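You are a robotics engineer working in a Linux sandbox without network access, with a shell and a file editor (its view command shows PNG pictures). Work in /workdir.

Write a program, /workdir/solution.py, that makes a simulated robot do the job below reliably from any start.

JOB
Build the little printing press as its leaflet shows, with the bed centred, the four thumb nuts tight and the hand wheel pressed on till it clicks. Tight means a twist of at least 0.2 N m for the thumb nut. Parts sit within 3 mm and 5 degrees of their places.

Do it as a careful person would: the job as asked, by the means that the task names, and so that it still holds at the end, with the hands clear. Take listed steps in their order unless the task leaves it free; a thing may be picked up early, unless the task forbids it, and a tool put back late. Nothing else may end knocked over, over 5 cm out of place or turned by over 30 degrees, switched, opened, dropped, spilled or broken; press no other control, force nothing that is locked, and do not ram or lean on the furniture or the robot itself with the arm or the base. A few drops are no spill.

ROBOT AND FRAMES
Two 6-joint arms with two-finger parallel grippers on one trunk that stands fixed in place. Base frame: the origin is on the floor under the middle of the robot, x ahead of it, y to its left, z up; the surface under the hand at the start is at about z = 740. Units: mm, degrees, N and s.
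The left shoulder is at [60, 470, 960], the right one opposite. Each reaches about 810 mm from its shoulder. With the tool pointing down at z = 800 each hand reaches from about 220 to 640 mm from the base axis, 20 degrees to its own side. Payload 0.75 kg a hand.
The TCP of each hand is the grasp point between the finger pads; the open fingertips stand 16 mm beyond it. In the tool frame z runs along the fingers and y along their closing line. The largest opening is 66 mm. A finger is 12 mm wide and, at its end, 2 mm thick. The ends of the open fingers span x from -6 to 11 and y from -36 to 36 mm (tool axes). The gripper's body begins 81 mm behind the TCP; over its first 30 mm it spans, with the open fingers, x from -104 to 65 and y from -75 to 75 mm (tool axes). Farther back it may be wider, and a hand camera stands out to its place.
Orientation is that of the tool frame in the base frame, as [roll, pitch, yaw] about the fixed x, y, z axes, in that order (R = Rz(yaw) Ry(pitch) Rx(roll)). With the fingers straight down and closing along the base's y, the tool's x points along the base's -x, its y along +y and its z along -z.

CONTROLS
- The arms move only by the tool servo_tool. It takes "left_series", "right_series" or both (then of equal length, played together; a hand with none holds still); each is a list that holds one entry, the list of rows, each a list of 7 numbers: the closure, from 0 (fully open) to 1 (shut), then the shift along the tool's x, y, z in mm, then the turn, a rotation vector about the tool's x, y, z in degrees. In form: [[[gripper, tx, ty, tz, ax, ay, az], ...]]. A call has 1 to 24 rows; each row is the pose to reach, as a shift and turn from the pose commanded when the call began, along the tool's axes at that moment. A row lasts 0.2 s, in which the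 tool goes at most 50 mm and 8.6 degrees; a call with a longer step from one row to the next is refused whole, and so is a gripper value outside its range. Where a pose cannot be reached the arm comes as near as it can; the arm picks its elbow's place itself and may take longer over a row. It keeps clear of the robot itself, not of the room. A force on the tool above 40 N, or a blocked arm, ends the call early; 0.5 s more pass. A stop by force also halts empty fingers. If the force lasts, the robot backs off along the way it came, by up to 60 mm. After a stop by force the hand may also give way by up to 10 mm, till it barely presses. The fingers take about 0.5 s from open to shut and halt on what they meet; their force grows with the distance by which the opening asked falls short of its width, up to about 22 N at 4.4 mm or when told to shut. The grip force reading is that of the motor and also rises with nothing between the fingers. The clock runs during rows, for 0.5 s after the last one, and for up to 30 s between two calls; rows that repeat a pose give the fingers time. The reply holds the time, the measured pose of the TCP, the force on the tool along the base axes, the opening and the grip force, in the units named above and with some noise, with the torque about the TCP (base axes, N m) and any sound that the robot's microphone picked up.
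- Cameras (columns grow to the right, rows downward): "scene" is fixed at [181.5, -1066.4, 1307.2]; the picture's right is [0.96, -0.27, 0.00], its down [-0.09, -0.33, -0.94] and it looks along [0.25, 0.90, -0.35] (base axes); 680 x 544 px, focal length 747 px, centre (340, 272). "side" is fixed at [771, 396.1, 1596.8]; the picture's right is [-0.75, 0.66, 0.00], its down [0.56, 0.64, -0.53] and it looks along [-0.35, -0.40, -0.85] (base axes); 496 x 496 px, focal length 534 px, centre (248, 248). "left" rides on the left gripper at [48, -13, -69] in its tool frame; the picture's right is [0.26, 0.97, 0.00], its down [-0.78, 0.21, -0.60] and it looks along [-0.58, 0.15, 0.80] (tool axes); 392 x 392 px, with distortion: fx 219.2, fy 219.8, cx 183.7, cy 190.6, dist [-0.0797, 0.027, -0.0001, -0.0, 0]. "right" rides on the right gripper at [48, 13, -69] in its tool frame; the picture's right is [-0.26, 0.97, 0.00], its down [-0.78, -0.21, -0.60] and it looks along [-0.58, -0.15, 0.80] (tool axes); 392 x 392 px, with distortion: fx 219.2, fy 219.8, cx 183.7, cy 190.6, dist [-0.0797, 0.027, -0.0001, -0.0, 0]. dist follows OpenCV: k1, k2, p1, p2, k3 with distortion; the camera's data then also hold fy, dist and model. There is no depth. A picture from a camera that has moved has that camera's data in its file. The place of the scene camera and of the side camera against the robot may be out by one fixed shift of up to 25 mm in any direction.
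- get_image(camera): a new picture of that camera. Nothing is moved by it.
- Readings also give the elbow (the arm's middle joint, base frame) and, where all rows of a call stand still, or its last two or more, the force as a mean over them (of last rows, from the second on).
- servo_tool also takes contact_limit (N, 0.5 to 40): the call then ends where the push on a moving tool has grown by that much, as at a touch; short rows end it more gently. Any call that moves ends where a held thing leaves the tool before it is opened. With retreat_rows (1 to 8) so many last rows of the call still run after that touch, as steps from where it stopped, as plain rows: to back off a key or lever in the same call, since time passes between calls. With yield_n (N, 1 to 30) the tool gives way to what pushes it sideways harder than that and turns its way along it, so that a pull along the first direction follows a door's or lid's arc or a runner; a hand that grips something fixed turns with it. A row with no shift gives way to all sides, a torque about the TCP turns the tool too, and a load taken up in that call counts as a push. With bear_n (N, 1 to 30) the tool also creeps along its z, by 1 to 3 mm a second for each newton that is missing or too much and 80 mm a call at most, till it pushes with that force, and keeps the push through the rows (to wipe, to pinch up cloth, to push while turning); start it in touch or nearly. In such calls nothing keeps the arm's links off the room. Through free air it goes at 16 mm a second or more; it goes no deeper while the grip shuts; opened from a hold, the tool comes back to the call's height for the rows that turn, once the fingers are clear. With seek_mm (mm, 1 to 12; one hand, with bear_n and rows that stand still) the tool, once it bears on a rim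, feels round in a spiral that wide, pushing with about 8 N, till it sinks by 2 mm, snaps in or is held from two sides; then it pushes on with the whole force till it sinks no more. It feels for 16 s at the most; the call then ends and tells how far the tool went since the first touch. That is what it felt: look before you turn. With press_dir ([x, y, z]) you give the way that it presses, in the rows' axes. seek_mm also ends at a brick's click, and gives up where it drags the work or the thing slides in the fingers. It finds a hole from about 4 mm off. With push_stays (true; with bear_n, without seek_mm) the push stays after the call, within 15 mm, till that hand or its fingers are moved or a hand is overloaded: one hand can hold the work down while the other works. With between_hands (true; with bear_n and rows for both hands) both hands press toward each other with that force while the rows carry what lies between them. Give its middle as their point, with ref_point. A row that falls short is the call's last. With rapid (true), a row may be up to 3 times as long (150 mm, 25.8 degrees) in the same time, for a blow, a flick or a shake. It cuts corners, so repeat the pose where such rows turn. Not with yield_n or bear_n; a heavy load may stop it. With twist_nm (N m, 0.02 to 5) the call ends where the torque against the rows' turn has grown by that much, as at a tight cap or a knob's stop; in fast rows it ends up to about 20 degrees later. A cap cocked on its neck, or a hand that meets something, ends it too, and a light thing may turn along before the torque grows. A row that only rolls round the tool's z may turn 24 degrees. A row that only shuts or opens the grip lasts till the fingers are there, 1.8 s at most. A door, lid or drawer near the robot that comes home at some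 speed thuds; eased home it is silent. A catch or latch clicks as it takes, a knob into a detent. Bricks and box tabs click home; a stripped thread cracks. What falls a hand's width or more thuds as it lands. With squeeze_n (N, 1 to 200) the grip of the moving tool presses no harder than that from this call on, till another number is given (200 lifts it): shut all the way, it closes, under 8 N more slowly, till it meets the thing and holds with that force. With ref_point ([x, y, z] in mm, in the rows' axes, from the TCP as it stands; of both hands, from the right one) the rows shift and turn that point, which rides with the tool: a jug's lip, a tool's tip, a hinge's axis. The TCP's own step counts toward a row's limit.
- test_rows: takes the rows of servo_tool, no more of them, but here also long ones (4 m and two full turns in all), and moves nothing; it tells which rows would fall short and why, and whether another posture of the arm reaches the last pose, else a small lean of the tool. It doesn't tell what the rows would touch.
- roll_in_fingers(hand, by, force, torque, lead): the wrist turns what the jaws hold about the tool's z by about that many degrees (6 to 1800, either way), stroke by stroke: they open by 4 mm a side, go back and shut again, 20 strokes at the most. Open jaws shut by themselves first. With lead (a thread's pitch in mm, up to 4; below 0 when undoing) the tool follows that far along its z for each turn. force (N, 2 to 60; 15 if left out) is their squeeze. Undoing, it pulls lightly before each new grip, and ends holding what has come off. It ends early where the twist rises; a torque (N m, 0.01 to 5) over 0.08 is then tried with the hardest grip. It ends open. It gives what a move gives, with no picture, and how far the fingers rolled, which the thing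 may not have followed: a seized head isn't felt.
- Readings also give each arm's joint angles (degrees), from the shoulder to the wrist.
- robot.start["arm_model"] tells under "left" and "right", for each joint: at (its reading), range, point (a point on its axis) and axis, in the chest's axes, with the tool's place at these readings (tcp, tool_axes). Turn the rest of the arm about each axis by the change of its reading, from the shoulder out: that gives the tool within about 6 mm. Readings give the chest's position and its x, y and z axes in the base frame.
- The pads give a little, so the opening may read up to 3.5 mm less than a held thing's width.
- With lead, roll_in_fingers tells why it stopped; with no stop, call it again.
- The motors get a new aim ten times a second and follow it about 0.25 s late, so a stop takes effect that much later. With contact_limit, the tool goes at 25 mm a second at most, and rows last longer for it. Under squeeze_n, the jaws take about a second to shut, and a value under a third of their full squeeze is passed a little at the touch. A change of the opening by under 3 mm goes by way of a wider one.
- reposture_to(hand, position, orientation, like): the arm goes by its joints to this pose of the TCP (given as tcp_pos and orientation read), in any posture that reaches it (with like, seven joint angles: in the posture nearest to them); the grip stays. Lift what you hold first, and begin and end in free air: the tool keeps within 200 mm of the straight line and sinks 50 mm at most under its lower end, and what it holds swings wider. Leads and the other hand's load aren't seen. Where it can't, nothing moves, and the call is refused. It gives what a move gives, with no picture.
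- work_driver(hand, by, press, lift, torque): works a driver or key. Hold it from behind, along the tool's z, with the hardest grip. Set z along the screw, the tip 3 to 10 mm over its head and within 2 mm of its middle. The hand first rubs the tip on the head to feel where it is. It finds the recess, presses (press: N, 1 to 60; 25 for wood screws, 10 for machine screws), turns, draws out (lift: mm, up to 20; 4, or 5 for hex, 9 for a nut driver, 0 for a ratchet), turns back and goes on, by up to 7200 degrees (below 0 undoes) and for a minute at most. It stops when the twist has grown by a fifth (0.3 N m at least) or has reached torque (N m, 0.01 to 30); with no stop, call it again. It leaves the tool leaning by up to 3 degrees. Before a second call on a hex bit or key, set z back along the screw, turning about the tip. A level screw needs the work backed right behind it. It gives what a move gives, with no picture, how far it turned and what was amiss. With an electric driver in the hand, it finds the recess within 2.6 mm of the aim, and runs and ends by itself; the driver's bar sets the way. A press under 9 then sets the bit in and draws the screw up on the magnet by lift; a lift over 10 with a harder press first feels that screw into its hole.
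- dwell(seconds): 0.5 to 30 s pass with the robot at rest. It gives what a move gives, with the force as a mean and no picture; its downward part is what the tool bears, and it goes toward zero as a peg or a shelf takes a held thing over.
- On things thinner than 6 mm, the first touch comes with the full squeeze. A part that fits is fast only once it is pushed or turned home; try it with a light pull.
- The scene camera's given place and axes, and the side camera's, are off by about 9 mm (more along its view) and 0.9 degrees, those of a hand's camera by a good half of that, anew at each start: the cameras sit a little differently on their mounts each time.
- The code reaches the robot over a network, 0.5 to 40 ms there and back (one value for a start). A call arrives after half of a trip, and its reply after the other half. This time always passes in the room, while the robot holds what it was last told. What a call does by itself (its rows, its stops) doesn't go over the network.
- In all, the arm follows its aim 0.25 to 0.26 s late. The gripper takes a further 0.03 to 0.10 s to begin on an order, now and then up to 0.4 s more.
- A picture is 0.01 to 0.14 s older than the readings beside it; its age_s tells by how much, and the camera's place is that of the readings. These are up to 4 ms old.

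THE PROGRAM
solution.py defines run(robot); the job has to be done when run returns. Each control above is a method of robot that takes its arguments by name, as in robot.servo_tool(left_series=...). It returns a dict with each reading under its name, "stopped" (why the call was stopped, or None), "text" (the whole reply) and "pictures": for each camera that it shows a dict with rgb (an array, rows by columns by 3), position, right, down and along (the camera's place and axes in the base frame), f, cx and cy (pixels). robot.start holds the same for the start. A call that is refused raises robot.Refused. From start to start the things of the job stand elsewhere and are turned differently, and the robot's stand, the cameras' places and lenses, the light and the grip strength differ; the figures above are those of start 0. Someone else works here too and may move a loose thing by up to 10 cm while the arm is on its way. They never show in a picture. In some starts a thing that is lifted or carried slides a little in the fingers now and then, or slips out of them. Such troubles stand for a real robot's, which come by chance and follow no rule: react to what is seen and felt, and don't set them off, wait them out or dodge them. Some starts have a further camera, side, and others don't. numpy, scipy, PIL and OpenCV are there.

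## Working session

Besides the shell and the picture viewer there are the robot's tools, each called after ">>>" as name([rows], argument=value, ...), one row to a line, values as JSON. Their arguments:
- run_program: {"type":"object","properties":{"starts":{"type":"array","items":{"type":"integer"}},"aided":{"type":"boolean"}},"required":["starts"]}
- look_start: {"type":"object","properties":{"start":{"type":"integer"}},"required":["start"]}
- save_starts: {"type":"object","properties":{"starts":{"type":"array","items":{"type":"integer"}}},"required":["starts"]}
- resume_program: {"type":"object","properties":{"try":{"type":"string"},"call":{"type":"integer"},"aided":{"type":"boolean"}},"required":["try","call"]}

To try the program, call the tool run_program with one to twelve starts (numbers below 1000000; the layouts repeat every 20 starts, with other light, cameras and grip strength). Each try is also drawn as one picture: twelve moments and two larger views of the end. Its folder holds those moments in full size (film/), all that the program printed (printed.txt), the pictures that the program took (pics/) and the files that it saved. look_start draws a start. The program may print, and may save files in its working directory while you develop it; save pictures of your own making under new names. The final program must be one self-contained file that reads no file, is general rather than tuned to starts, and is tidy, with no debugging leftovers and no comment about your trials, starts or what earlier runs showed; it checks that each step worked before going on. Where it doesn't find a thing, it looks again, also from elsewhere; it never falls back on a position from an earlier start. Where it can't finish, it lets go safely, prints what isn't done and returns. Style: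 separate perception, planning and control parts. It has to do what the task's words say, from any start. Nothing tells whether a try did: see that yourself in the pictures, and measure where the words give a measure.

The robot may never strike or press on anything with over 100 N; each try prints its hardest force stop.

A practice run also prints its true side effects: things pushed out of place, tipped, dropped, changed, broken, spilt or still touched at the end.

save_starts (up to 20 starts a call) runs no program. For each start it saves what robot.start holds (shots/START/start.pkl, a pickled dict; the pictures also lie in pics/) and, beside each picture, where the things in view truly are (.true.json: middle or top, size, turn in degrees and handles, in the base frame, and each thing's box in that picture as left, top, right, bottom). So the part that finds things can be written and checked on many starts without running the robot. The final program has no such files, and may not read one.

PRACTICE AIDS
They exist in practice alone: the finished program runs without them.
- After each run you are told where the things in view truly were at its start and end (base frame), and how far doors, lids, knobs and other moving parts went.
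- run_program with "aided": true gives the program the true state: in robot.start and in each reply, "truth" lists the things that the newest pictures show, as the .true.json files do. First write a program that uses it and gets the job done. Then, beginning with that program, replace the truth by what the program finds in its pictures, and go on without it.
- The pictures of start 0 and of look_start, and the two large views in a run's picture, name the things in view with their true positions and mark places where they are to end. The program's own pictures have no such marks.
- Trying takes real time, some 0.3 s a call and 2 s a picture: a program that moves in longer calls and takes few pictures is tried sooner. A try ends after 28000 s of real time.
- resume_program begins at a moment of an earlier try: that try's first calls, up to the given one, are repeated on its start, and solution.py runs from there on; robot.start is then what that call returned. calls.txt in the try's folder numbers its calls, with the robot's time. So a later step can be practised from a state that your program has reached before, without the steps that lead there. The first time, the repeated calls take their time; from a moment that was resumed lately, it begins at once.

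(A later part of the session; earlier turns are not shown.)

```bash
cd /workdir && cat src/e_hand.py
```

```text
# ======================================================================================================
# Control: looking, taking and putting
# ======================================================================================================

# Hand poses (x, y, z, yaw, pitch) from which the left camera sees its half of the table; the right mirrors them.
VIEWS = ((340, 110, 930, -15, -5), (450, 110, 930, -20, 0), (545, 150, 905, -8, 5), (550, 260, 915, 0, 0),
         (480, 310, 920, 0, -5), (340, 300, 930, 0, -10))
MORE_VIEWS = ((260, 40, 950, -20, -10), (400, 20, 930, -50, 5), (250, 200, 930, 0, -15), (520, 420, 920, 10, 0),
              (380, 430, 930, 10, -5), (230, 360, 930, 0, -15), (600, 200, 880, -15, 18))
PARK = (230, 380, 980, 0, 10)
SLIP = (4, 0.2, 4, 0.4, 6, 0.4)                 # how a held part may have moved, in the tool's axes
UNGUIDED = ("black roller", "bed", "silver roller")       # nothing leads these to their places
THREAD_PITCH, WRIST_END = 1.25, 165
TIGHT = 0.32                                    # N m as read: the twist asked for, and the wrist's own friction
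PECKS = [(0, 0), (0, 0)] + [(r * np.cos(a), r * np.sin(a)) for r, n in ((1.3, 5), (2.6, 9))
                            for a in np.linspace(0, 2 * np.pi, n, endpoint=False)]


def mirrored(hand, x, y, z, yaw, pitch):
    return pose((x, SIDE[hand] * y, z), downward(SIDE[hand] * yaw, pitch))


def other(hand):
    return HANDS[hand == "left"]


def nearest_hands(place):
    return HANDS if place[1] > 0 else HANDS[::-1]


class Worker:
    """The skills that the leaflet's steps are made of."""

    def __init__(self, robot):
        self.scene = Scene(robot.start)
        self.planner = Planner(self.scene)
        self.rig = Rig(robot, self.scene.linkages)
        self.arms = self.rig.arms
        self.parked = dict.fromkeys(HANDS, False)
        self.asides = {hand: np.zeros(2) for hand in HANDS}     # how far off the studs have been found
        self.manner = None      # of the grasp that was tried last

    @property
    def base(self):
        return self.scene.find("base")[0]

    def load(self, hand):
        return next((thing for thing in self.scene.things if thing.holder == hand), None)

    def look(self, hand, doubted=None):
        doubted, load = dict(doubted or {}), self.load(hand)
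        if load:
            doubted[load] = outer_spreads(load.local, *SLIP)
            self.scene.loosen(load, doubted[load] / 100)
        self.scene.observe(hand, self.rig.robot.get_image(camera=hand)["pictures"][hand], doubted)
        if load:
            load.unseen = 0 if load.fit else load.unseen + 1

    def lose(self, thing):
        """Notes that a thing has fallen, somewhere below where it was."""
        frame = self.scene.frame(thing)
        note("DROPPED", thing, frame[:3, 3])
        self.scene.put(thing, None, pose((*frame[:2, 3], TABLE + STANDING[thing.kind]), frame[:3, :3]), np.eye(6))
        thing.lost = True

    def park(self, hand):
        if not self.parked[hand]:
            self.arms[hand].sweep(self.planner.route(hand, mirrored(hand, *PARK), self.load(hand)), 40)
            self.parked[hand] = True

    def travel(self, hand, target, alone=True, lowest=TABLE):
        if alone:
            self.park(other(hand))
        self.parked[hand] = False
        self.arms[hand].sweep(self.planner.route(hand, target, self.load(hand), lowest))

    def rise(self, hand, height):
        arm = self.arms[hand]
        way = Z if self.load(hand) else exit_way(arm.tool)
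        arm.line(self.planner.within_reach(hand, shifted(arm.tool, way * height)), free=False)

    def survey(self):
        for hand in HANDS:
            for view in VIEWS:
                self.travel(hand, mirrored(hand, *view))
                self.look(hand)
        for kind in self.scene.missing():
            self.search(kind)

    def search(self, kind):
        """Looks till all of a kind are known: where a picture hints at one, where one last was, then everywhere."""
        scene, tried = self.scene, []
        lasts = [scene.frame(thing)[:3, 3] for thing in scene.strayed(kind)]
        views = [(hand, mirrored(hand, *view)) for hand in HANDS for view in MORE_VIEWS + VIEWS]
        if lasts:
            views.sort(key=lambda view: np.linalg.norm(apply(view[1], (-25, 0, 150))[:2] - lasts[0][:2]))
        while views and kind in scene.missing():
            hints = [place for _, hinted, place in sorted(scene.hints, key=lambda hint: -hint[0]) if hinted == kind]
            places = [place for place in hints + lasts if all(np.linalg.norm((place - old)[:2]) > 30 for old in tried)]
            if places and len(tried) < 8:
                tried.append(places[0])
                tour = [(hand, tool) for hand in nearest_hands(places[0]) for tool in self.planner.lookouts(hand, places[0])][:3]
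            else:
                tour = [views.pop(0)]
            for hand, tool in tour:
                if kind in scene.missing():
                    scene.sought = kind
                    self.peer(hand, tool)
                    scene.sought = None
        if len(scene.find(kind)) < COUNTS[kind] and len(LIES[kind]) > 1:
            scene.add(kind).lost = True         # from now on it is looked for in any way of lying

    def peer(self, hand, tool):
        self.arms[hand].closure = 0.0
        try:
            self.travel(hand, tool, lowest=890)
        except Trouble:
            return
        self.look(hand)

    def sight_base(self, hand):
        """Looks at the base, from other places too if it is hidden or has moved; tells whether it has stayed."""
        start, before = self.arms[hand].tool, self.scene.frame(self.base)
        shifts = [(0, 0, 0), (-30, 90, 20), (-30, -90, 20), (40, 70, 40), (40, -70, 40)]
        for tried, shift in enumerate(shifts + shifts):
            if tried:
                self.travel(hand, shifted(start, shift), lowest=900)
            self.base.lost |= tried == 4
            self.look(hand)
            signs = [thing.fit for thing in self.scene.riders(self.base) if thing.fit and thing.fit.convincing(0.14)]
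            if self.base.fit or len(signs) > 1 or any(fit.support > 0.85 and fit.length > 80 for fit in signs):
                return not tried and np.abs(offset(before, self.scene.frame(self.base))).max() < 6
        self.base.lost = True
        raise Trouble("the base is not where it was")

    def miss(self, thing):
        """Notes that a thing does not show where it should; it may have been moved or knocked over."""
        self.scene.hand_over(thing, None)
        thing.lost = True

    def take(self, hand, thing, goals, final=False):
        """Grips a thing by a grasp that suits one of the goals; returns the frame at which it is to be put."""
        arm, scene = self.arms[hand], self.scene
        for _ in range(4):
            plan, expected = self.planner.transfer(hand, thing, goals, final), scene.frame(thing)
            if plan is None:
                raise Trouble(f"the {hand} hand has no grasp for the {thing}")
            grasp, tool = plan.grasp, plan.turn @ plan.grasp.tool
            arm.closure, self.manner = 0.0, grasp.manner
            way = exit_way(expected @ tool)
            self.travel(hand, shifted(expected @ tool, way * 55))
            self.look(hand)
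            if not thing.fit:
                self.miss(thing)
                raise Trouble(f"the {thing} is not where it was")
            change = np.abs(offset(expected, scene.frame(thing)))
            if change[3:].max() > 90:
                raise Trouble(f"the {thing} lies the other way up")
            if change.max() < 8:
                break
        arm.closure = max(1 - (grasp.width + 2 * grasp.room) / OPENING, 0)
        expected = scene.frame(thing)
        arm.line(shifted(expected @ tool, way * 28))
        self.look(hand)
        if thing.lost or np.abs(offset(expected, scene.frame(thing))).max() > 12:
            raise Trouble(f"the {thing} is no longer where it was")
        target, slack = scene.frame(thing) @ tool, min(1.5, grasp.room / 3)
        if arm.settle(shifted(target, way * 26), (slack, slack, 4, 2, 2, 2), TIP) > 2:
            raise Trouble(f"the fingers do not line up with the {thing}")
        if arm.line(target, 5) or arm.settle(target, (1.5, 1.5, 1.2, 2, 2, 2), TIP, 2) > 3.5:
            raise Trouble(f"the fingers do not get down about the {thing}")
        if arm.grip(0, squeeze_n=200):
            arm.grip(0)
        note("pick", hand, thing, scene.frame(thing)[:3, 3], "tilt", round(np.degrees(np.arccos(-target[2, 2]))), grasp.width, arm.linkage.width, self.rig.reply["clock"])
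        if not grasp.width - 5 < arm.linkage.width < grasp.width + (6 if "roller" in thing.kind else 3.5):
            self.miss(thing)
            raise Trouble(f"the fingers did not close on the {thing}")
        local = inverse(arm.tool) @ scene.frame(thing) @ plan.turn
        local[:3, :3] = rot(np.cross(local[:3, :3] @ grasp.tool[:3, 1], Y) / RAD) @ local[:3, :3]
        local[1, 3] = inverse(grasp.tool)[1, 3]
        scene.put(thing, hand, local, outer_spreads(local, 2, 0.3, 1.5, 0.5, 2, 0.5))
        thing.grasp, thing.unseen, arm.held = grasp, 0, min(arm.linkage.width, grasp.width)
        return plan.goal

    def pick(self, hand, thing, goals, final=False):
        goal = self.take(hand, thing, goals, final)
        self.rise(hand, 35)
        self.look(hand)
        return goal

    def release(self, hand, thing, holder, local, cov):
        """Lets go of a thing that stands at a pose in its new holder, and draws the hand up."""
        self.arms[hand].grip(thing.grasp.width + 2 * HOLDS[thing.kind].ease)
        self.scene.put(thing, holder, local, cov)
        self.rise(hand, 40)

    def set_down(self, hand, thing, frame):
        """Stands the held thing on the table."""
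        arm, scene = self.arms[hand], self.scene
        self.travel(hand, shifted(frame, Z * 35) @ inverse(thing.local))
        self.look(hand)
        arm.line(shifted(frame, Z * 8) @ inverse(thing.local))
        arm.settle(shifted(frame, Z * 6) @ inverse(thing.local), (6, 6, 2, 2, 2, 6), thing.local[:3, 3], 2)
        arm.line(shifted(frame, Z * -1.5) @ inverse(thing.local), 3, free=False)
        frame = pose((*scene.frame(thing)[:2, 3], frame[2, 3]), frame[:3, :3])
        self.release(hand, thing, None, frame, outer_spreads(frame, 3, 3, 0.2, 0.2, 0.2, 3))
        self.look(hand)

    def shift(self, thing, hands, wish, avoid=()):
        """Moves a loose thing to a free place near the wished-for one, and stands it upright there. One that cannot be
        righted in one go is stood on its end, or else moved as it lies. Tells whether any of this could be done."""
        planner, up = self.planner, self.scene.frame(thing)[2, :3]
        lies = [AXES] + [lie for lie in [max(LIES[thing.kind], key=lambda lie: lie[2] @ up)] if lie is not AXES]
        if thing.kind in BLOCKS and abs(up[1]) < 0.7 and len(lies) > 1:
            lies.insert(1, rot(ON_END))
        for (stage, lie), hand in itertools.product(enumerate(lies), hands):
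            for frames in planner.free_places(hand, thing, lie, wish, avoid):
                if stage and planner.transfer(hand, thing, frames):
                    goals = planner.free_places(hand, thing, lies[stage - 1], frames[0][:2, 3], avoid)[0]
                    frames = [frame for frame in frames if planner.transfer(hand, thing, goals, frame=frame)]
                elif stage:
                    continue
                if frames and planner.transfer(hand, thing, frames):
                    self.set_down(hand, thing, self.pick(hand, thing, frames))
                    return True
        return False

    def aim(self, thing, seat, height, aside=(0, 0)):
        """The tool's pose that brings the held thing to a height on its way into its seat."""
        return self.scene.frame(self.base) @ shifted(seat.local, seat.way @ (*aside, height)) @ inverse(thing.local)

    def astray(self, thing, seat):
        """A thing's shift and turn from its seat, in the axes of its way in."""
        frame = inverse(self.scene.frame(self.base)) @ self.scene.frame(thing)
        return np.r_[(frame[:3, 3] - seat.local[:3, 3]) @ seat.way, rotvec(frame @ inverse(seat.local)) @ seat.way]

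    def approach(self, hand, thing, seat):
        """Brings the held thing to the start of its way in, with the base in sight."""
        for attempt in range(3):
            self.travel(hand, shifted(self.aim(thing, seat, seat.entry + 12), Z * seat.drop))
            if attempt == 2 or self.sight_base(hand):
                break
        self.arms[hand].line(self.aim(thing, seat, seat.entry + 12))
        self.look(hand)

    def hover(self, hand, thing, seat, aside):
        """Lines the held thing up just short of its first touch."""
        arm, along = self.arms[hand], self.scene.frame(self.base)[:3, :3] @ seat.way[:, 2]
        foot = apply(thing.local, seat.way[:, 2] @ seat.local[:3, :3] * -min(STANDING[thing.kind], 20))
        arm.line(self.aim(thing, seat, seat.entry + 6, aside), 3)
        arm.settle(self.aim(thing, seat, seat.entry + 3.5, aside), (*(0.5 + np.abs(along)), 1, 1, 0.7), foot)

    def insert(self, hand, thing, seat, height):
        """Feels for the way in, and slides the thing along it to a height short of its seat."""
        self.approach(hand, thing, seat)
        on_studs = thing.kind in ("saddle", "spacer", "clamp", "nut")
        for peck in PECKS:
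            if thing.unseen > 1:
                raise Trouble(f"the {thing} has shifted in the fingers")
            middle = self.asides[hand] * on_studs
            aside = middle + np.multiply(peck, thing.kind not in UNGUIDED)
            self.hover(hand, thing, seat, aside)
            note("peck", thing, np.round(aside, 1), self.astray(thing, seat))
            if self.slide(hand, thing, seat, height, aside, middle) or self.rig.snapped:
                self.asides[hand] += on_studs * 0.4 * (self.astray(thing, seat)[:2].clip(-1.5, 1.5) - self.asides[hand])
                return
            self.arms[hand].line(self.aim(thing, seat, seat.entry + 14, aside), 5, free=False)
            if not self.sight_base(hand):
                self.approach(hand, thing, seat)
        raise Trouble(f"the {thing} does not go in")

    def slide(self, hand, thing, seat, height, aside, middle):
        """Slides the thing in, easing it past the ledge where a stud's thread ends; false if it does not go in."""
        arm, lag, catches = self.arms[hand], None, 0
        ledge = THREAD_END + STANDING[thing.kind] - seat.local[2, 3]
        goal = seat.entry - 1.5
        while catches < 7:
            stopped = arm.line(self.aim(thing, seat, goal - (lag or 0), aside), 4, free=False)
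            *astray, level = self.astray(thing, seat)[:3]
            note("   slide", round(goal, 1), lag and round(lag, 1), self.astray(thing, seat), self.rig.reply[hand + "_force"])
            caught = lag is not None and level > goal + 2.2
            if level < height + (3.5 if caught else 0.3):
                return thing.kind not in UNGUIDED or np.abs(astray).max() < 1.8
            if stopped == "out of reach":
                raise Trouble(f"the {hand} arm cannot bring the {thing} to its place")
            if caught and level > seat.entry - 4.5:
                return False
            if caught:
                catches += 1
                aside = middle + np.array(PECKS[catches]) * 0.7 - 0.4 * (astray - middle)
                arm.line(self.aim(thing, seat, level + 7, aside), 3, free=False)
                goal = level - 4.5
                continue
            lag = np.clip((lag or 0) + level - goal, -1, 3.5)
            aside = aside - 0.6 * np.array(astray) if thing.kind in UNGUIDED else (aside + astray) / 2 if level < ledge - 2.5 else aside
            stride = 4.5 if level > seat.entry - 4.5 else 20
            goal = max(min(height - 1, level - 4), level - stride, min(ledge, level) - 4.5 if level > ledge - 2 else -np.inf)
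        return False

    def around(self, hand, nut, height, aside=0.0):
        """The tool's pose, upright and rolled as it is, with the fingers about a nut or that much above it."""
        axes = self.arms[hand].tool[:3, :3]
        axes = rot(np.cross(axes[:, 2], -Z) / RAD) @ axes
        return pose(self.scene.frame(nut)[:3, 3] + Z * (height + HOLDS["nut"].tip) - axes @ (aside, 0, TIP[2]), axes)

    def regrip(self, hand, nut, twist, aside):
        """Opens the fingers, rolls the wrist back, and takes a nut on its stud anew."""
        arm = self.arms[hand]
        arm.grip(42)
        arm.anchor()
        arm.roll(twist)
        self.look(hand)
        target = self.around(hand, nut, -1.2, aside)
        if arm.tool[2, 3] > target[2, 3] + 4:
            arm.line(target, 6)
        arm.settle(target, (1.2, 1.2, 1.4, 1.5, 1.5, 20), TIP, 3)
        arm.grip(0, squeeze_n=200)
        if not 21 < arm.linkage.width < 29:
            if not nut.fit and arm.linkage.width < 12:
                self.lose(nut)
            raise Trouble("the fingers did not close on the nut")

    def stroke(self, hand, nut, seat):
        """Turns a nut as far as the wrist goes, slowly where its seat may be near; tells whether it met resistance."""
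        arm = self.arms[hand]
        start = arm.twist
        clear = start + (self.astray(nut, seat)[2] - 3.6) / THREAD_PITCH * 360
        stopped = clear > start + 30 and arm.roll(min(clear, WRIST_END), twist_nm=0.2)
        while not stopped and arm.twist < WRIST_END - 8:
            stopped = arm.roll(min(arm.twist + 180, WRIST_END), 8, twist_nm=0.11)
        nut.local = shifted(nut.local, Z * (start - arm.twist) / 360 * THREAD_PITCH)
        self.scene.loosen(nut, spreads(0, 0, 0.5, 0, 0, 0))
        self.scene.loosen(self.base, spreads(0.5, 0.5, 0, 0, 0, 0.3) * (16 if stopped else 1))
        note("   stroke", round(start), round(arm.twist), self.astray(nut, seat)[:3], self.rig.reply[hand + "_moment"][2], arm.linkage.width, (stopped or "")[:60])
        if arm.linkage.width < 21:
            raise Trouble("the fingers slid off the nut")
        return bool(stopped)

    def wring(self, hand):
        """Turns a seated nut on by a few degrees at a time; returns the greatest twist that it took."""
        arm, twists = self.arms[hand], []
        for twist in arm.twist + np.arange(3, 22, 3):
            arm.roll(twist, 1.5)
            twists.append(self.rig.reply[hand + "_moment"][2])
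            if twists[-1] > TIGHT + 0.08:
                break
        note("   wring", twists, self.rig.reply.get("heard"))
        arm.roll(arm.twist)
        self.scene.loosen(self.base, spreads(2, 2, 0, 0, 0, 1.5))
        return max(twists)

    def screw_down(self, hand, nut, seat):
        """Runs a nut down its stud stroke by stroke, and tightens it."""
        arm, seated, tries = self.arms[hand], False, 0
        if np.linalg.norm(apply(arm.tool, TIP) - self.scene.frame(nut)[:3, 3]) > 50:
            place = self.scene.frame(nut)[:3, 3]
            self.travel(hand, pose(place + Z * 60, downward(heading(place - arm.linkage.shoulder) / 2)))
            self.sight_base(hand)
        for _ in range(18):
            self.regrip(hand, nut, -30 if seated else -WRIST_END, 2.5 if seated else 1)
            if not seated:
                seated = self.stroke(hand, nut, seat)
                continue
            twist, tries = self.wring(hand), tries + 1
            if twist > TIGHT - 0.02 * (tries - 1):
                arm.grip(42)
                self.rise(hand, 40)
                self.look(hand)
                note("tight", twist, self.astray(nut, seat), self.rig.reply["clock"])
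                if self.astray(nut, seat)[2] > 4.5:
                    raise Trouble("a nut binds before it is down")
                return
            seated = twist > 0.2
        raise Trouble("a nut does not get tight")

    def press_on(self, hand, wheel, seat):
        """Presses the wheel on, harder and harder till it clicks, and then draws the roller back to its middle."""
        arm, outward = self.arms[hand], self.scene.frame(self.base)[:3, :3] @ seat.way[:, 2]
        for force in (3, 5, 7, 8.5, 10, 12):
            if self.rig.snapped or self.astray(wheel, seat)[2] < -7:
                break
            self.rig.play({arm: [arm.straining(-outward * force, wheel.local[:3, 3])] * 3})
            note("   press", force, self.astray(wheel, seat), self.rig.reply[hand + "_force"], self.rig.reply.get("heard"))
        self.rig.play({arm: [arm.straining(outward * 0, wheel.local[:3, 3])]})
        self.scene.loosen(self.base, spreads(2, 2, 0, 0, 0, 1.5))
        for _ in range(4):
            self.look(hand)
            level = self.astray(wheel, seat)[2]
            note("   pressed", self.astray(wheel, seat), self.rig.snapped)
            if not self.rig.snapped or abs(level) < 1:
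                return
            arm.line(shifted(arm.tool, outward * -level.clip(-3, 3)), free=False)
```

```bash
cd /workdir && cat src/f_job.py src/y_rec.py t1.py t2.py mk.sh
```

```text
# ======================================================================================================
# The job
# ======================================================================================================

ATTEMPTS = 10
BENCH = pose((312, 10, TABLE), rot(Z * -108))       # where both hands reach all of the base from above


# A part's place on the base. It comes in along the z axis of way and first touches at the height entry above its
# place; drop is how much higher than that the hand arrives.
Seat = collections.namedtuple("Seat", "kind hand local entry drop way")


def seat(kind, hand, place, yaw, entry, way=AXES):
    drop = max(STUD_TOP + STANDING[kind] - place[2] - entry * way[2, 2], 0) + 12
    return Seat(kind, hand, pose(place, rot(Z * yaw)), entry, drop, way)


def on_studs(kind, floor, ys=(0,)):
    return [seat(kind, hand, (-SIDE[hand] * STUD_X, y, floor + STANDING[kind]), 0, STUD_TOP - floor)
            for hand in HANDS for y in ys]


LEAFLET = [
    *on_studs("saddle", PLATE),
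    seat("black roller", "right", (0, 0, 39), 90, 8),
    seat("rest", "left", (0, REST_Y, PLATE + 23), 90, 10), seat("rest", "right", (0, -REST_Y, PLATE + 23), 90, 10),
    *on_studs("spacer", 39),
    seat("bed", "left", (0, 0.7, 60.6), 0, 6),
    seat("silver roller", "right", (0, 0, 83.6), -90, 6),
    *on_studs("clamp", 84),
    *on_studs("nut", 106, (STUD_Y, -STUD_Y)),
    seat("wheel", "right", (AXLE_COLLAR + HUB_FACE, 0, 83.6), -90, AXLE_END - AXLE_COLLAR, rot(Y * 90)),
]


SHORT = {"saddle": 4, "nut": 10, "wheel": 5}        # how far short of its seat a part's slide ends
# How well a seat fixes a part, along the part's own axes.
LEEWAY = {"black roller": (0.4, 1, 0.4), "silver roller": (0.4, 1, 0.4), "bed": (1, 1.2, 0.4), "nut": (0.4, 0.4, 2),
          "wheel": (0.4, 1.5, 0.4)}


class Builder(Worker):
    """Follows the leaflet."""

    def __init__(self, robot):
        super().__init__(robot)
        self.mounted = {}       # the part that sits at each step's seat

    def way_to_bench(self, count=12):
        start = self.scene.frame(self.base)
        turn = wrapped(heading(BENCH[:3, 0]) - heading(start[:3, 0]))
        return [pose(start[:3, 3] + share * (BENCH - start)[:3, 3], rot(Z * turn * share) @ start[:3, :3])
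                for share in np.linspace(0, 1, count + 1)]

    def clear_way(self, mover, way):
        """Moves aside the loose parts that stand where the mover will pass; way() gives its frames."""
        for _ in range(12):
            things = self.planner.in_the_way(way(), mover.shape, 18, self.base, mover)
            if not things:
                return
            thing = max(things, key=lambda t: STANDING[t.kind])
            twins = sorted(self.scene.find(thing.kind), key=lambda t: -self.scene.frame(t)[1, 3])
            hand = HANDS[twins.index(thing) >= len(twins) / 2]
            avoid = [apply(frame, mover.shape.skeleton * 1.25)[::4, :2] for frame in way()]
            if not self.shift(thing, (hand, other(hand)), (270, SIDE[hand] * 230), avoid):
                break
        raise Trouble(f"the way for the {mover} does not get clear")

    def stud_grip(self, hand, frame):
        stud = apply(frame, (-SIDE[hand] * STUD_X, -STUD_Y, 62 if len(self.mounted) < 6 else 114))
        axes = downward(heading(stud - self.scene.linkages[hand].shoulder) - SIDE[hand] * 38, 38)
        return pose(stud - axes @ (2, 0, 8), axes)

    def draw_base(self):
        """Draws the base to the bench with both hands, each holding a near stud."""
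        self.require("base")
        scene, base = self.scene, self.base
        self.clear_way(base, self.way_to_bench)
        for hand in HANDS:
            arm = self.arms[hand]
            arm.closure = 0.4
            self.travel(hand, shifted(self.stud_grip(hand, scene.frame(base)), Z * 105), alone=hand == "left")
            self.look(hand)
            arm.line(self.stud_grip(hand, scene.frame(base)), 15)
            arm.settle(self.stud_grip(hand, scene.frame(base)), (2, 2, 3, 3, 3, 3), tries=2)
            arm.grip(0, squeeze_n=200)
            note("stud", arm.linkage.width)
        passed = []
        for _ in range(6):
            passed.append(base.local)
            way = self.way_to_bench(40)
            distance = np.linalg.norm(way[-1][:3, 3] - way[0][:3, 3])
            if distance < 25:
                break
            way = way[1:][:int(40 * 110 / distance)]
            way = way[::-1][::int(200 / distance) + 1][::-1]
            stopped = self.rig.play({arm: arm.lead(arm.through([self.stud_grip(hand, frame) for frame in way]))
                                     for hand, arm in self.arms.items()})
            left, right = (apply(self.arms[hand].tool, (2, 0, 8)) for hand in HANDS)
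            axes = rot(Z * heading(right - left))
            base.local = pose((*((left + right) / 2 + axes[:, 1] * STUD_Y)[:2], TABLE), axes)
            note("drag", stopped, way[-1][:3, 3], heading(way[-1][:3, 0]), base.local[:3, 3], heading(axes[:, 0]), left, right, [a.linkage.width for a in self.arms.values()])
        self.rig.play({arm: [arm.angles] for arm in self.arms.values()})
        scene.put(base, None, base.local, spreads(6, 6, 0.2, 0.2, 0.2, 4))
        for hand in HANDS:
            self.arms[hand].grip(30)
            self.rise(hand, 110)
            self.look(hand)
            self.park(hand)
        for thing in self.planner.in_the_way(passed + [base.local], base.shape, 15, base):
            self.miss(thing)
        self.find_strays()

    def find_strays(self):
        for kind in ORDER:
            if self.scene.strayed(kind):
                self.search(kind)

    def draw_bed(self, hand, bed):
        """Draws the bed toward the shoulder under two fingertips, as it is too flat for a leaning grasp."""
        arm, scene = self.arms[hand], self.scene

        def way():
            outward = (scene.frame(bed)[:3, 3] - arm.linkage.shoulder) * (1, 1, 0)
            return [shifted(scene.frame(bed), unit(outward) * length)
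                    for length in np.linspace(0, min(535 - np.linalg.norm(outward), -40), 7)]

        def touch(frame, height):
            outward = (scene.frame(bed)[:3, 3] - arm.linkage.shoulder)[:2]
            axes = downward(heading(outward), np.degrees(np.arcsin(np.clip((np.linalg.norm(outward) - 570) / 200, 0, 0.7))))
            return pose(frame[:3, 3] + Z * (STANDING["bed"] + height + 5 * abs(axes[2, 0])) - axes @ TIP, axes)

        self.clear_way(bed, way)
        arm.closure = 0.0
        self.travel(hand, touch(scene.frame(bed), 60))
        self.look(hand)
        arm.closure = 0.55
        arm.line(touch(scene.frame(bed), 8))
        arm.line(touch(scene.frame(bed), -5), 3, free=False)
        start = arm.tool[:3, 3]
        note("press bed", apply(arm.tool, TIP), self.rig.reply[hand + "_force"])
        arm.follow(arm.through([touch(frame, -5) for frame in way()[1:]]), free=False)
        note("drawn bed", apply(arm.tool, TIP), self.rig.reply[hand + "_force"])
        scene.put(bed, None, shifted(bed.local, (arm.tool[:3, 3] - start) * (1, 1, 0)), spreads(5, 5, 0.2, 0.2, 0.2, 5))
        self.rise(hand, 70)
        arm.grip(OPENING)
        self.look(hand)

    def require(self, kind):
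        """The things of a kind that are yet to be mounted; they are looked for if need be."""
        self.search(kind)
        things = [thing for thing in self.scene.find(kind) if not thing.lost and thing.holder is None]
        if not things:
            raise Missing(f"a {kind} is not to be found")
        return things

    def goal(self, seat):
        return self.scene.frame(self.base) @ shifted(seat.local, Z * SHORT.get(seat.kind, 0))

    def choose(self, seat):
        """A part for the seat and the hand to take it. One that has tipped over or is out of reach is dealt with first."""
        scene = self.scene
        for _ in range(6):
            things = self.require(seat.kind)
            thing = max(things, key=lambda t: 1e3 * self.on_base(t) + SIDE[seat.hand] * scene.frame(t)[1, 3])
            place = scene.frame(thing)[:3, 3]
            hands = nearest_hands(place)
            for hand in dict.fromkeys((seat.hand, hands[0])):
                if self.planner.transfer(hand, thing, [self.goal(seat)], True):
                    return hand, thing
            if seat.kind == "bed" and np.linalg.norm((place - scene.linkages[hands[0]].shoulder)[:2]) > 540:
                self.draw_bed(hands[0], thing)
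            elif not self.shift(thing, dict.fromkeys((seat.hand, *hands)), (350, SIDE[seat.hand] * 220)):
                self.make_room(thing)
        raise Trouble(f"no hand gets a grasp on the {seat.kind}")

    def on_base(self, thing):
        return np.abs((inverse(self.scene.frame(self.base)) @ self.scene.frame(thing))[:2, 3]).max() < 90

    def make_room(self, thing):
        """Moves away a loose part that stands too near for the fingers to get at a thing."""
        frame = self.scene.frame(thing)
        keep_out = [frame[:3, 3] + cuboid((-80, -80, 0), (80, 80, 1)).corners]
        for margin in (10, 25, 50):
            for neighbour in self.planner.in_the_way([frame], thing.shape, margin, self.base, thing):
                hands = nearest_hands(frame[:3, 3])
                if self.shift(neighbour, hands, (300, SIDE[hands[0]] * 260), keep_out):
                    return
        self.miss(thing)
        raise Trouble(f"the fingers cannot get at the {thing}")

    def sits(self, thing, seat):
        """Whether a part is at its seat; a nut or the wheel may stand short of it."""
        astray, short = self.astray(thing, seat), {"nut": 14, "wheel": 8}.get(seat.kind, 0)
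        astray[2] -= astray[2].clip(0, short)
        tilt = np.linalg.norm(np.cross(self.scene.frame(thing)[:3, 2], Z))
        return np.linalg.norm(astray[:3]) < (2.4 if seat.kind in UNGUIDED else 5) and (seat.kind in ROUND or tilt < 0.08)

    def leave(self, hand, thing, seat):
        """Lets go of a part at its seat and checks that it sits there, in doubt from a second place."""
        level = self.astray(thing, seat)[2].clip(-3, 12) if seat.kind in ("nut", "wheel") else 0
        settled = shifted(seat.local, seat.way[:, 2] * level), spreads(*LEEWAY.get(seat.kind, (0.4,) * 3), 0.3, 0.3, 0.3)
        self.release(hand, thing, self.base, *settled)
        self.scene.loosen(self.base, spreads(1, 1, 0, 0, 0, 0.7))
        for lookout in itertools.chain([None], self.planner.lookouts(hand, self.scene.frame(thing)[:3, 3])):
            if lookout is not None:
                self.scene.put(thing, self.base, *settled)
                self.peer(hand, lookout)
            self.look(hand, {thing: spreads(2, 2, 2, 1, 1, 2)})
            note("seated", thing, self.astray(thing, seat), thing.fit and np.array(thing.fit[3:6]) * 100, self.rig.reply["clock"])
            if thing.fit and self.sits(thing, seat):
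                if seat.kind in BLOCKS and np.abs(self.astray(thing, seat)).max() > 1.2:
                    self.scene.put(thing, self.base, *settled)
                return
            if thing.fit and lookout is not None:
                break
        self.scene.hand_over(thing, None)
        raise Trouble(f"the {thing} does not sit at its place")

    def grip_for(self, hand, thing, seat, grip):
        """Grips a part for its seat; returns the seat, turned to suit the way that the part is held."""
        goal = self.goal(seat)
        return seat._replace(local=seat.local @ inverse(goal) @ grip(hand, thing, [goal], True))

    def fit_part(self, step):
        """Fetches a step's part and puts it in its seat."""
        seat = LEAFLET[step]
        hand, thing = self.choose(seat)
        turned = self.grip_for(hand, thing, seat, self.pick)
        self.rig.snapped = False
        self.insert(hand, thing, turned, SHORT.get(seat.kind, 0))
        self.mounted[step] = thing
        try:
            if seat.kind == "wheel":
                self.press_on(hand, thing, turned)
        finally:
            self.leave(hand, thing, seat)

    def secure(self, wheel, seat):
        """Takes the wheel anew as long as it has not clicked, or holds the roller off its middle."""
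        for _ in range(3):
            if self.rig.snapped and abs(self.astray(wheel, seat)[2]) < 2:
                return
            turned = self.grip_for(seat.hand, wheel, seat, self.take)
            try:
                self.press_on(seat.hand, wheel, turned)
            finally:
                self.leave(seat.hand, wheel, seat)
        if not self.rig.snapped:
            raise Trouble("the wheel does not click home")

    def mount(self, step):
        """Does a step of the leaflet, or what a failed try has left of it."""
        seat = LEAFLET[step]
        self.require("base")
        if not self.planner.reaches(seat.hand, seat.kind, shifted(self.goal(seat), Z * seat.entry * seat.way[2, 2])):
            self.draw_base()
        if step in self.mounted and self.mounted[step].holder is None:
            del self.mounted[step]
        if step not in self.mounted:
            for thing in self.require(seat.kind):
                if seat.kind in ("nut", "wheel") and self.sits(thing, seat):
                    self.scene.hand_over(thing, self.base)
                    self.mounted[step] = thing
        if step not in self.mounted:
            self.fit_part(step)
        if seat.kind == "nut":
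            self.screw_down(seat.hand, self.mounted[step], seat)
        if seat.kind == "wheel":
            self.secure(self.mounted[step], seat)

    def put_away(self, hand, thing):
        """Stands a held part on a free place, in any way that the grasp allows, to be looked at afresh."""
        self.rise(hand, max(905 - self.arms[hand].tool[2, 3], 10))
        obstacles, grasp = self.planner.obstacles(thing), thing.grasp._replace(tool=inverse(thing.local))
        for lie in LIES[thing.kind]:
            for frames in self.planner.free_places(hand, thing, lie, (330, SIDE[hand] * 230)):
                frames = np.concatenate([frame @ symmetries(thing.kind) for frame in frames])
                _, i = self.planner.best_frame(hand, frames, grasp, HOLDS[thing.kind].ease, obstacles, TABLE, 60)
                if i is not None:
                    self.set_down(hand, thing, frames[i])
                    thing.lost = True
                    return
        raise Trouble(f"there is no place for the {thing}")

    def free_hands(self):
        """Empties the hands and draws them up, after a step has failed."""
        for hand, arm in self.arms.items():
            thing = self.load(hand)
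            if thing:
                arm.grip(0)
                if abs(arm.linkage.width - thing.grasp.width) > 5:
                    self.lose(thing)
                else:
                    arm.held = arm.linkage.width
                    self.put_away(hand, thing)
            if not self.parked[hand]:
                arm.grip(min(max(arm.linkage.width + 12, 30), OPENING))
                self.rise(hand, np.clip(900 - arm.tool[2, 3], 5, 50))

    def persist(self, step, *arguments):
        """Tries a step again and again, putting right what each failure has left."""
        misses = 0
        self.planner.failures.clear()
        for attempt in range(ATTEMPTS):
            try:
                if attempt:
                    self.free_hands()
                    self.find_strays()
                return step(*arguments)
            except Trouble as trouble:
                note("TROUBLE", trouble, self.rig.reply["clock"])
                misses += isinstance(trouble, Missing)
                self.planner.berth += 6 * self.rig.hemmed
                self.planner.failures[self.manner] += 1
                self.rig.hemmed, self.manner = False, None
                if attempt == ATTEMPTS - 1 or misses > 1:
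                    raise

    def withdraw(self):
        self.free_hands()
        for hand in HANDS:
            self.park(hand)


def run(robot):
    builder, step = Builder(robot), 0
    try:
        builder.persist(builder.survey)
        builder.persist(builder.draw_base)
        for step in range(len(LEAFLET)):
            builder.persist(builder.mount, step)
        print("The press is built.")
    except Trouble as trouble:
        print(f"Stopped, because {trouble}. Not done: " + ", ".join(seat.kind for seat in LEAFLET[step:]) + ".")
    try:
        builder.persist(builder.withdraw)
    except Trouble as trouble:
        print(f"The hands could not be cleared: {trouble}.")


# ---- development only
import pickle, time, sys, os
np.set_printoptions(suppress=True, linewidth=200, precision=1)
NOTES = []
def note(*a):
    NOTES.append(" ".join(map(str, a)))
    if a[0] in ("TROUBLE", "DROPPED"): print(NOTES[-1][:90])
CAP = 2300
class Recorder:
    def __init__(self, robot, calls=0):
        self.robot, self.start, self.Refused, self.log = robot, robot.start, robot.Refused, [("start", {}, robot.start)]
        self.calls = calls
    def __getattr__(self, name):
        def call(**kw):
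            r = getattr(self.robot, name)(**kw)
            self.calls += 1
            self.log.append((name, kw, r))
            if r.get("clock", 0) > CAP: raise RuntimeError("time cap")
            return r
        return call
    def save(self):
        pickle.dump(self.log, open("log.pkl", "wb"))
Scene.sought = None
Worker.manner, Planner.failures = None, collections.Counter()
Thing.unseen, Thing.faith, Planner.berth, Rig.hemmed = 0, None, 0.0, False
class OldFit:
    def __new__(cls, *a): return Fit(*(a + (0,))[:8])
class OldGrasp:
    def __new__(cls, *a): return Grasp(*(a + (0,))[:5])
def freeze(x):
    import io
    class P(pickle.Pickler):
        def persistent_id(self, o):
            if isinstance(o, Recorder): return "robot"
            if isinstance(o, Shape): return "shape:" + [k for k, s in SHAPES.items() if s is o][0]
            if isinstance(o, type) and globals().get(o.__name__) is o and o.__module__ == Shape.__module__: return "class:" + o.__name__
            if isinstance(o, dict) and "stopped" in o: return "reply"
    f = io.BytesIO(); P(f, 2).dump(x); return f.getvalue()
def thaw(data, robot=None):
    x = _thaw(data, robot); S = x[0] if isinstance(x, tuple) else x.scene
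    if not hasattr(S, "hints"): S.hints, S.stands = [], []
    return x
def _thaw(data, robot=None):
    import io
    class U(pickle.Unpickler):
        def persistent_load(self, k):
            if k == "robot": return robot
            if k == "class:Fit": return OldFit
            if k == "class:Grasp": return OldGrasp
            if k == "reply": return robot and robot.start
            return (SHAPES if k[0] == "s" else globals())[k[6:]]
    return U(io.BytesIO(data)).load()
_observe = Scene.observe
LOOKS = []
def observe(self, hand, picture, doubted=None):
    LOOKS.append((REC.calls, hand, picture, freeze((self, doubted))))
    return _observe(self, hand, picture, doubted)
Scene.observe = observe
def mark(b, name):
    note(f"== {name} call {REC.calls} clock {b.rig.reply.get('clock')} real {time.time() - T0:.0f}")
    open(f"state{REC.calls}.pkl", "wb").write(freeze(b))
def session(robot, work, resume=None):
    global REC, T0
    T0 = time.time()
    REC = Recorder(robot, resume[1] if resume else 0)
    b = thaw(open(f"/workdir/runs/{resume[0]}/state{resume[1]}.pkl", "rb").read(), REC) if resume else Builder(REC)
    if not hasattr(b.rig, "snapped"): b.rig.snapped = False
    try:
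        work(b)
    except Exception:
        import traceback; print(traceback.format_exc()[-700:])
    open("notes.txt", "w").write("\n".join(NOTES) + "\n")
    print("clock", b.rig.reply.get("clock"), "real", round(time.time() - T0))
    pickle.dump(LOOKS, open("looks.pkl", "wb"))
    REC.log = [(n, k, {a: v for a, v in r.items() if a != "pictures"}) if n != "start" else (n, k, r) for n, k, r in REC.log]
    REC.save()
def work(b):
    try:
        b.persist(b.survey); mark(b, "survey")
        b.persist(b.draw_base); mark(b, "base")
        for step in range(len(LEAFLET)):
            b.persist(b.mount, step); mark(b, f"{step} {LEAFLET[step].kind}")
        print("BUILT")
    except Trouble as t:
        print("GAVE UP", t)
    b.persist(b.withdraw)
def run(robot):
    session(robot, work)
ARMED = {}
RNG = None
_follow = Arm.follow
def follow(self, path, free=True, **o):
    if ARMED and self.held and sys._getframe(1).f_code.co_name == ARMED["in"]:
        path = list(path)
        k = max(1, int(len(path) * ARMED["share"])); ARMED.clear()
        path = path[:k + 2]
        if len(path) > 14:
            _follow(self, path[:-10], free, **o); path = path[-10:]
        rows0 = self.rows
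        def rows(commands):
            r = rows0(commands)
            for row in r[-2:]: row[0] = 0.0
            return r
        self.rows, self.held = rows, None
        try: _follow(self, path, free, **o)
        finally: del self.rows
        self.closure = 0.0
        raise Trouble("let go on purpose")
    return _follow(self, path, free, **o)
Arm.follow = follow
DUE = set()
_take = Worker.take
def take(self, hand, thing, goals, final=False):
    goal = _take(self, hand, thing, goals, final)
    if final and DUE and thing.holder == hand and sys._getframe(1).f_code.co_name == "pick":
        DUE.clear(); u = RNG.random()
        ARMED.update({"in": "line", "share": 1} if u < 0.15 else {"in": "sweep", "share": RNG.uniform(0.1, 0.7) if u < 0.6 else RNG.uniform(0.7, 1)})
        note("ARMED", thing, dict(ARMED))
    return goal
Worker.take = take
def note(*a):
    NOTES.append(" ".join(map(str, a)))
    if a[0] == "DROPPED": print("D", a[1], a[2].round().astype(int), end="; ")
def work(b):
    global RNG
    RNG = np.random.default_rng(int(abs(np.sum(b.rig.reply["left_tcp_pos"]) * 10 + np.sum(b.rig.reply["right_tcp_pos"]) * 1000)))
    first = RNG.choice(FIRSTS)
    print("from", first)
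    try:
        b.persist(b.survey); mark(b, "survey")
        b.persist(b.draw_base); mark(b, "base")
        for step in range(len(LEAFLET)):
            if step in (12, 13, 14): continue
            if step >= first and (step not in (0, 1, 3, 4, 5, 6, 9, 10) or RNG.random() < 0.6): DUE.add(step)
            b.persist(b.mount, step); mark(b, f"{step} {LEAFLET[step].kind}")
        print("BUILT")
    except Trouble as t:
        print("GAVE UP", step, t)
    b.persist(b.withdraw)
FIRSTS = (0, 0, 0, 3, 3, 5, 5, 7, 9, 9)
CAP = 2300
def run(robot):
    session(robot, work)
#!/bin/sh
# usage: mk.sh [dev tail]; without one, builds the final program (note(...) lines are dropped)
cd /workdir
cat src/[a-x]_*.py > lib.py
if [ -n "$1" ]; then cat lib.py src/y_rec.py "$@" > solution.py; else grep -v '^ *note(' lib.py > solution.py; fi
python3 -m py_compile solution.py
```

```bash
cd /workdir && cat dv.py tm.py ix.py reg.py && ls runs | tail -30 && grep -n "" runs/026_start91/notes.txt | sed -n '/10 clamp/,$p' | cut -c1-170 | head -90
```

```text
import sys,pickle,json,glob,time
import numpy as np
exec(open('/workdir/lib.py').read()+open('/workdir/src/y_rec.py').read().split('_observe =')[0],globals())
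import mont
np.set_printoptions(suppress=True,linewidth=220,precision=1)
KIND={'press base':'base','black saddle block':'saddle','white spacer block':'spacer','red clamp block':'clamp','bed rest':'rest','press bed':'bed','thumb nut':'nut','black roller':'black roller','silver roller':'silver roller'}
def truths(T):
    out=[]
    for t in T:
        k=KIND.get(t['name'])
        if not k: continue
        c=np.array(t['centre'],float);yaw=t['yaw']+(90 if k=='rest' else 0)
        if k=='base': c[2]-=61
        elif abs(c[2]-740-STANDING[k])<1.1: c[2]=740+STANDING[k]
        if k=='silver roller': c+=rot(Z*yaw)@[0,-20.5,0]
        out.append((k,pose(c,rot(Z*yaw))))
    return out
def draw(S,view,hand,fx=2,plain=False):
    im=cv2.resize(np.ascontiguousarray(mont.up(view.rgb)[::-1,::-1]),None,fx=fx,fy=fx,interpolation=cv2.INTER_CUBIC)
    def dots(P,col):
        if not plain:
            for p in view.pixels(P): cv2.circle(im,tuple((((p+.5)*fx-.5)*8).astype(int)),7 if fx>1.4 else 4,col,-1,16,3)
    P=apply(inverse(S.mount(hand)),finger_outline(S.linkages[hand].width)[:,:3]);dots(P[view.shows(P)],(255,255,0))
    for t in S.things:
        seen=inverse(S.camera(hand))@S.frame(t);rows,_=S.visibility(view,t.shape,S.screens(hand,S.present(t)))(seen)
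        dots(apply(seen,rows[:,:3]),(0,0,255) if t.lost else (0,255,0) if t.fit else (255,0,255))
    return np.ascontiguousarray(im[::-1,::-1])
def compare(S,T,show=True):
    TT=truths(T);A=[];B=[];nm=[];Yw=[]
    for t in S.things:
        c=[M for k,M in TT if k==t.kind]
        if c:
            F=S.frame(t);M=min(c,key=lambda M:np.linalg.norm(M[:3,3]-F[:3,3]));A.append(F[:3,3]);B.append(M[:3,3]);nm.append(t.kind+'?'*int(t.lost));Yw.append(0 if t.kind=='nut' else wrapped(heading(F[:3,0])-heading(M[:3,0]),180))
    A,B=np.array(A),np.array(B);d=A-B;m=np.median(d,0)
    ok=np.linalg.norm(d-m,axis=1)<15;Rr=Rotation.align_vectors(A[ok]-A[ok].mean(0),B[ok]-B[ok].mean(0))[0];e=A-A[ok].mean(0)-Rr.apply(B-B[ok].mean(0));ya=Rr.as_rotvec(degrees=True)[2]
    miss=[k for k in COUNTS for i in range(COUNTS[k]-len(S.find(k)))]
    if show: print('shift',m.round(1),'rms %.1f'%np.sqrt(np.median((e**2).sum(1))),'bad',[(n,x.round(1).tolist(),round(float(y-ya),1)) for n,x,y in zip(nm,e,Yw) if np.linalg.norm(x)>2.5 or abs(y-ya)>2.5 or '?' in n],'missing',miss)
def folder(run): return sorted(glob.glob('/workdir/runs/'+run+('' if run.endswith('/') else '*')))[0]
def log(run): return pickle.load(open(folder(run)+'/log.pkl','rb'))
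def state(run,n): return thaw(open(folder(run)+f'/state{n}.pkl','rb').read())
TT={h:[] for h in HANDS}
def looks(run):
    K=pickle.load(open(folder(run)+'/looks.pkl','rb'))
    for h in HANDS: TT[h]=[]
    for n,h,p,data in K[:12]:
        S,d=_thaw(data)
        if hasattr(S,'table_tones'): break
        l=S.linkages[h];l.angles=l.solve(camera_pose(p)@inverse(S.mounts[h]),l.angles,true=False);v=View(p);v.classify(S.bare_table(v,h,0,S.present()),TT[h])
    return K
thaw0=thaw
def thaw(data,robot=None):
    x=thaw0(data,robot);S=x[0] if isinstance(x,tuple) else x.scene
    if not hasattr(S,'table_tones'): S.table_tones={h:list(TT[h]) for h in HANDS}
    return x
def replay(entry):
    n,h,p,data=entry;S,d=thaw(data);S.sought=S.sought or os.environ.get("SEEK");v=S.observe(h,p,d);return S,v,h
def fits(S): return ' '.join(f'{t.kind[:6]}{"" if t.holder is None else "*"}:{t.fit.support:.2f}/{t.fit.likeness:.2f}' if t.fit else t.kind[:6]+'?' for t in S.things if t.fit or t.lost)
"""tm.py "start:index ..." cols fx [plain]: looks from several runs"""
from dv import *
ims=[];lab=[];cur=None
for x in sys.argv[1].split():
    s,i=x.split(':')
    if s!=cur: K=looks('*_start'+s+'/' if s.isdigit() else s);cur=s
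    S,v,h=replay(K[int(i)]);ims.append(draw(S,v,h,float(sys.argv[3]),len(sys.argv)>4));lab.append(x[-9:]);print(x,fits(S))
mont.mont(ims,int(sys.argv[2]),labels=lab)
"""ix.py START t0 t1: looks between two clock times"""
from dv import *
s=sys.argv[1];s='*_start'+s+'/' if s.isdigit() else s
K=pickle.load(open(folder(s)+'/looks.pkl','rb'));L=log(s);c=np.maximum.accumulate([r.get('clock',0) or 0 for n,k,r in L])
print(' '.join(f'{i}{k[1][0]}@{c[k[0]]:.0f}' for i,k in enumerate(K) if float(sys.argv[2])<=c[k[0]]<=float(sys.argv[3])))
"""reg.py "runs" stride: which fits does the current lib lose or gain against the recorded ones"""
from dv import *
import collections
C=collections.Counter();st=int(sys.argv[2])
for run in sys.argv[1].split():
    K=looks(run);out=[]
    for j in range(12,len(K)-1,st):
        S1,_=thaw(K[j+1][3]);S0,_=thaw(K[j][3]);S,v,h=replay(K[j])
        for t,t0,t1 in zip(S.things,S0.things,S1.things):
            k=(t.kind,'hand' if t0.holder in HANDS else 'base' if t0.holder else 'loose')
            C[k+('n',)]+=t1.fit is not None
            if t1.fit is not None and t.fit is None: C[k+('lost',)]+=1;out.append((j,*k,round(np.linalg.norm(t1.fit.frame[:3,3])),'LOST'*t.lost))
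            if t1.fit is None and t.fit is not None: C[k+('gain',)]+=1
    print(run,[o for o in out if o[3]<200 or o[4]],flush=True)
print({k[:2]:(C[k],C[k[:2]+('lost',)],C[k[:2]+('gain',)]) for k in sorted(C) if k[2]=='n' and C[k[:2]+('lost',)]+C[k[:2]+('gain',)]})
024_start72
024_start73
024_start74
024_start75
024_start76
024_start77
025_start78
025_start79
025_start80
025_start81
025_start82
025_start83
025_start84
025_start85
025_start86
025_start87
025_start88
025_start89
026_start100
026_start101
026_start90
026_start91
026_start92
026_start93
026_start94
026_start95
026_start96
026_start97
026_start98
026_start99
141:== 10 clamp call 544 clock 943.6 real 1647
142:pick left nut [260.3 234.7 747.2] tilt 0 26 25.5 958.9
143:ARMED nut {'in': 'sweep', 'share': 0.8986616391033536}
144:TROUBLE let go on purpose 963.9
145:DROPPED nut [360.2  66.  891.7]
146:pick left nut [290.2 155.  752.8] tilt 48 26 25.6 999.2
147:pick left nut [354.6 248.2 746.1] tilt 0 26 25.3 1023.6
148:peck nut [-0.2  0.4] [-0.3  0.2 19.2 -0.1 -0.1 -0. ]
149:   slide 14.5 None [-1.   1.  12.4 -0.1  0.2 -0. ] [-1.0, 0.9, 3.1]
150:   slide 8.4 -1.0 [ 0.5  0.8  8.7 -0.1  0.2  0.1] [1.2, -0.7, 3.9]
151:seated nut [-0.8 -0.2 -1.1  0.5  0.1  0. ] [92.  73.2 85.8] 1037.2
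152:   stroke -164 165 [-0.6  0.  -2.8] 0.12 25.8 
153:DROPPED nut [361.8  67.1 850.5]
154:TROUBLE the fingers did not close on the nut 1068.7
155:   stroke -161 165 [ 0.  -0.1 -3.1] 0.12 25.2 
156:DROPPED nut [378.3  41.  849.8]
157:TROUBLE the fingers did not close on the nut 1152.6
158:TROUBLE the nut is no longer where it was 1189.3
159:   stroke -163 165 [-0.1  1.5 -5.7] 0.01 25.2 
160:   stroke -176 -168 [-0.1  1.5 -5.8] -0.12 25.7 stopped in row 3 (left hand): the torque grew by the amount 
161:   wring [0.04, 0.1, 0.06, 0.04, 0.08, 0.04, 0.04] None
162:DROPPED nut [405.1   7.5 848.3]
163:TROUBLE the fingers did not close on the nut 1242.4
164:pick left nut [413.1  -9.5 850.6] tilt 33 26 27.1 1275.4
165:TROUBLE the left arm cannot reach [413.  -7. 896.] 1292.7
166:stud 7.2
167:stud 4.8
168:drag None [312.  10. 740.] -107.99999999999999 [324.5   7.4 740. ] -101.98541029818816 [308.8  68.2 857.9] [285.4 -41.9 858. ] [7.1, 4.7]
169:pick left nut [322.7 234.2 746.1] tilt 0 26 25.7 1360.4
170:TROUBLE a part slipped out of the fingers 1365.0
171:DROPPED nut [364.6 125.1 870.8]
172:pick left nut [316.3 223.  746.1] tilt 0 26 25.5 1396.1
173:peck nut [0.1 0.5] [-0.3  0.2 18.1  0.3  0.4 -0.1]
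174:   slide 14.5 None [-0.3  0.2 15.1 -0.1  0.1 -0.2] [-0.1, -0.8, 4.7]
175:   slide 10.6 0.6 [-1.1 -0.1 12.  -0.3  0.1 -0. ] [0.6, -2.7, 9.0]
176:   slide 8.0 2.0 [-0.9  0.2 12.  -0.1  0.2  0.1] [-5.1, 7.1, 11.2]
177:seated nut [-0.  0. 12.  0.  0.  0.] None 1411.3
178:seated nut [-0. -0. 12.  0.  0.  0.] None 1413.2
179:seated nut [-0. -0. 12.  0.  0.  0.] None 1418.3
180:seated nut [-0. -0. 12.  0.  0.  0.] None 1425.1
181:TROUBLE the nut does not sit at its place 1425.1
182:DROPPED nut [364.7  54.9 865.6]
183:TROUBLE the fingers did not close on the nut 1436.6
184:pick left nut [311.9 189.  746.2] tilt 0 26 25.2 1472.8
185:peck nut [-0.3  0.4] [-0.4  0.9 18.5 -0.2  0.2 -0.1]
186:   slide 14.5 None [-1.   1.1 12.8 -0.   0.1  0.1] [1.2, -2.4, 2.9]
187:   slide 8.8 -1.0 [-0.3  1.7 11.9  0.1  0.   0.3] [0.5, 1.3, 8.5]
188:seated nut [-0.   0.  11.9  0.   0.   0. ] None 1487.1
189:seated nut [-0.   0.  11.9  0.   0.   0. ] None 1489.4
190:seated nut [-0.   0.  11.9  0.   0.   0. ] None 1494.6
191:seated nut [-0.   0.  11.9  0.   0.   0. ] None 1501.4
192:TROUBLE the nut does not sit at its place 1501.4
```

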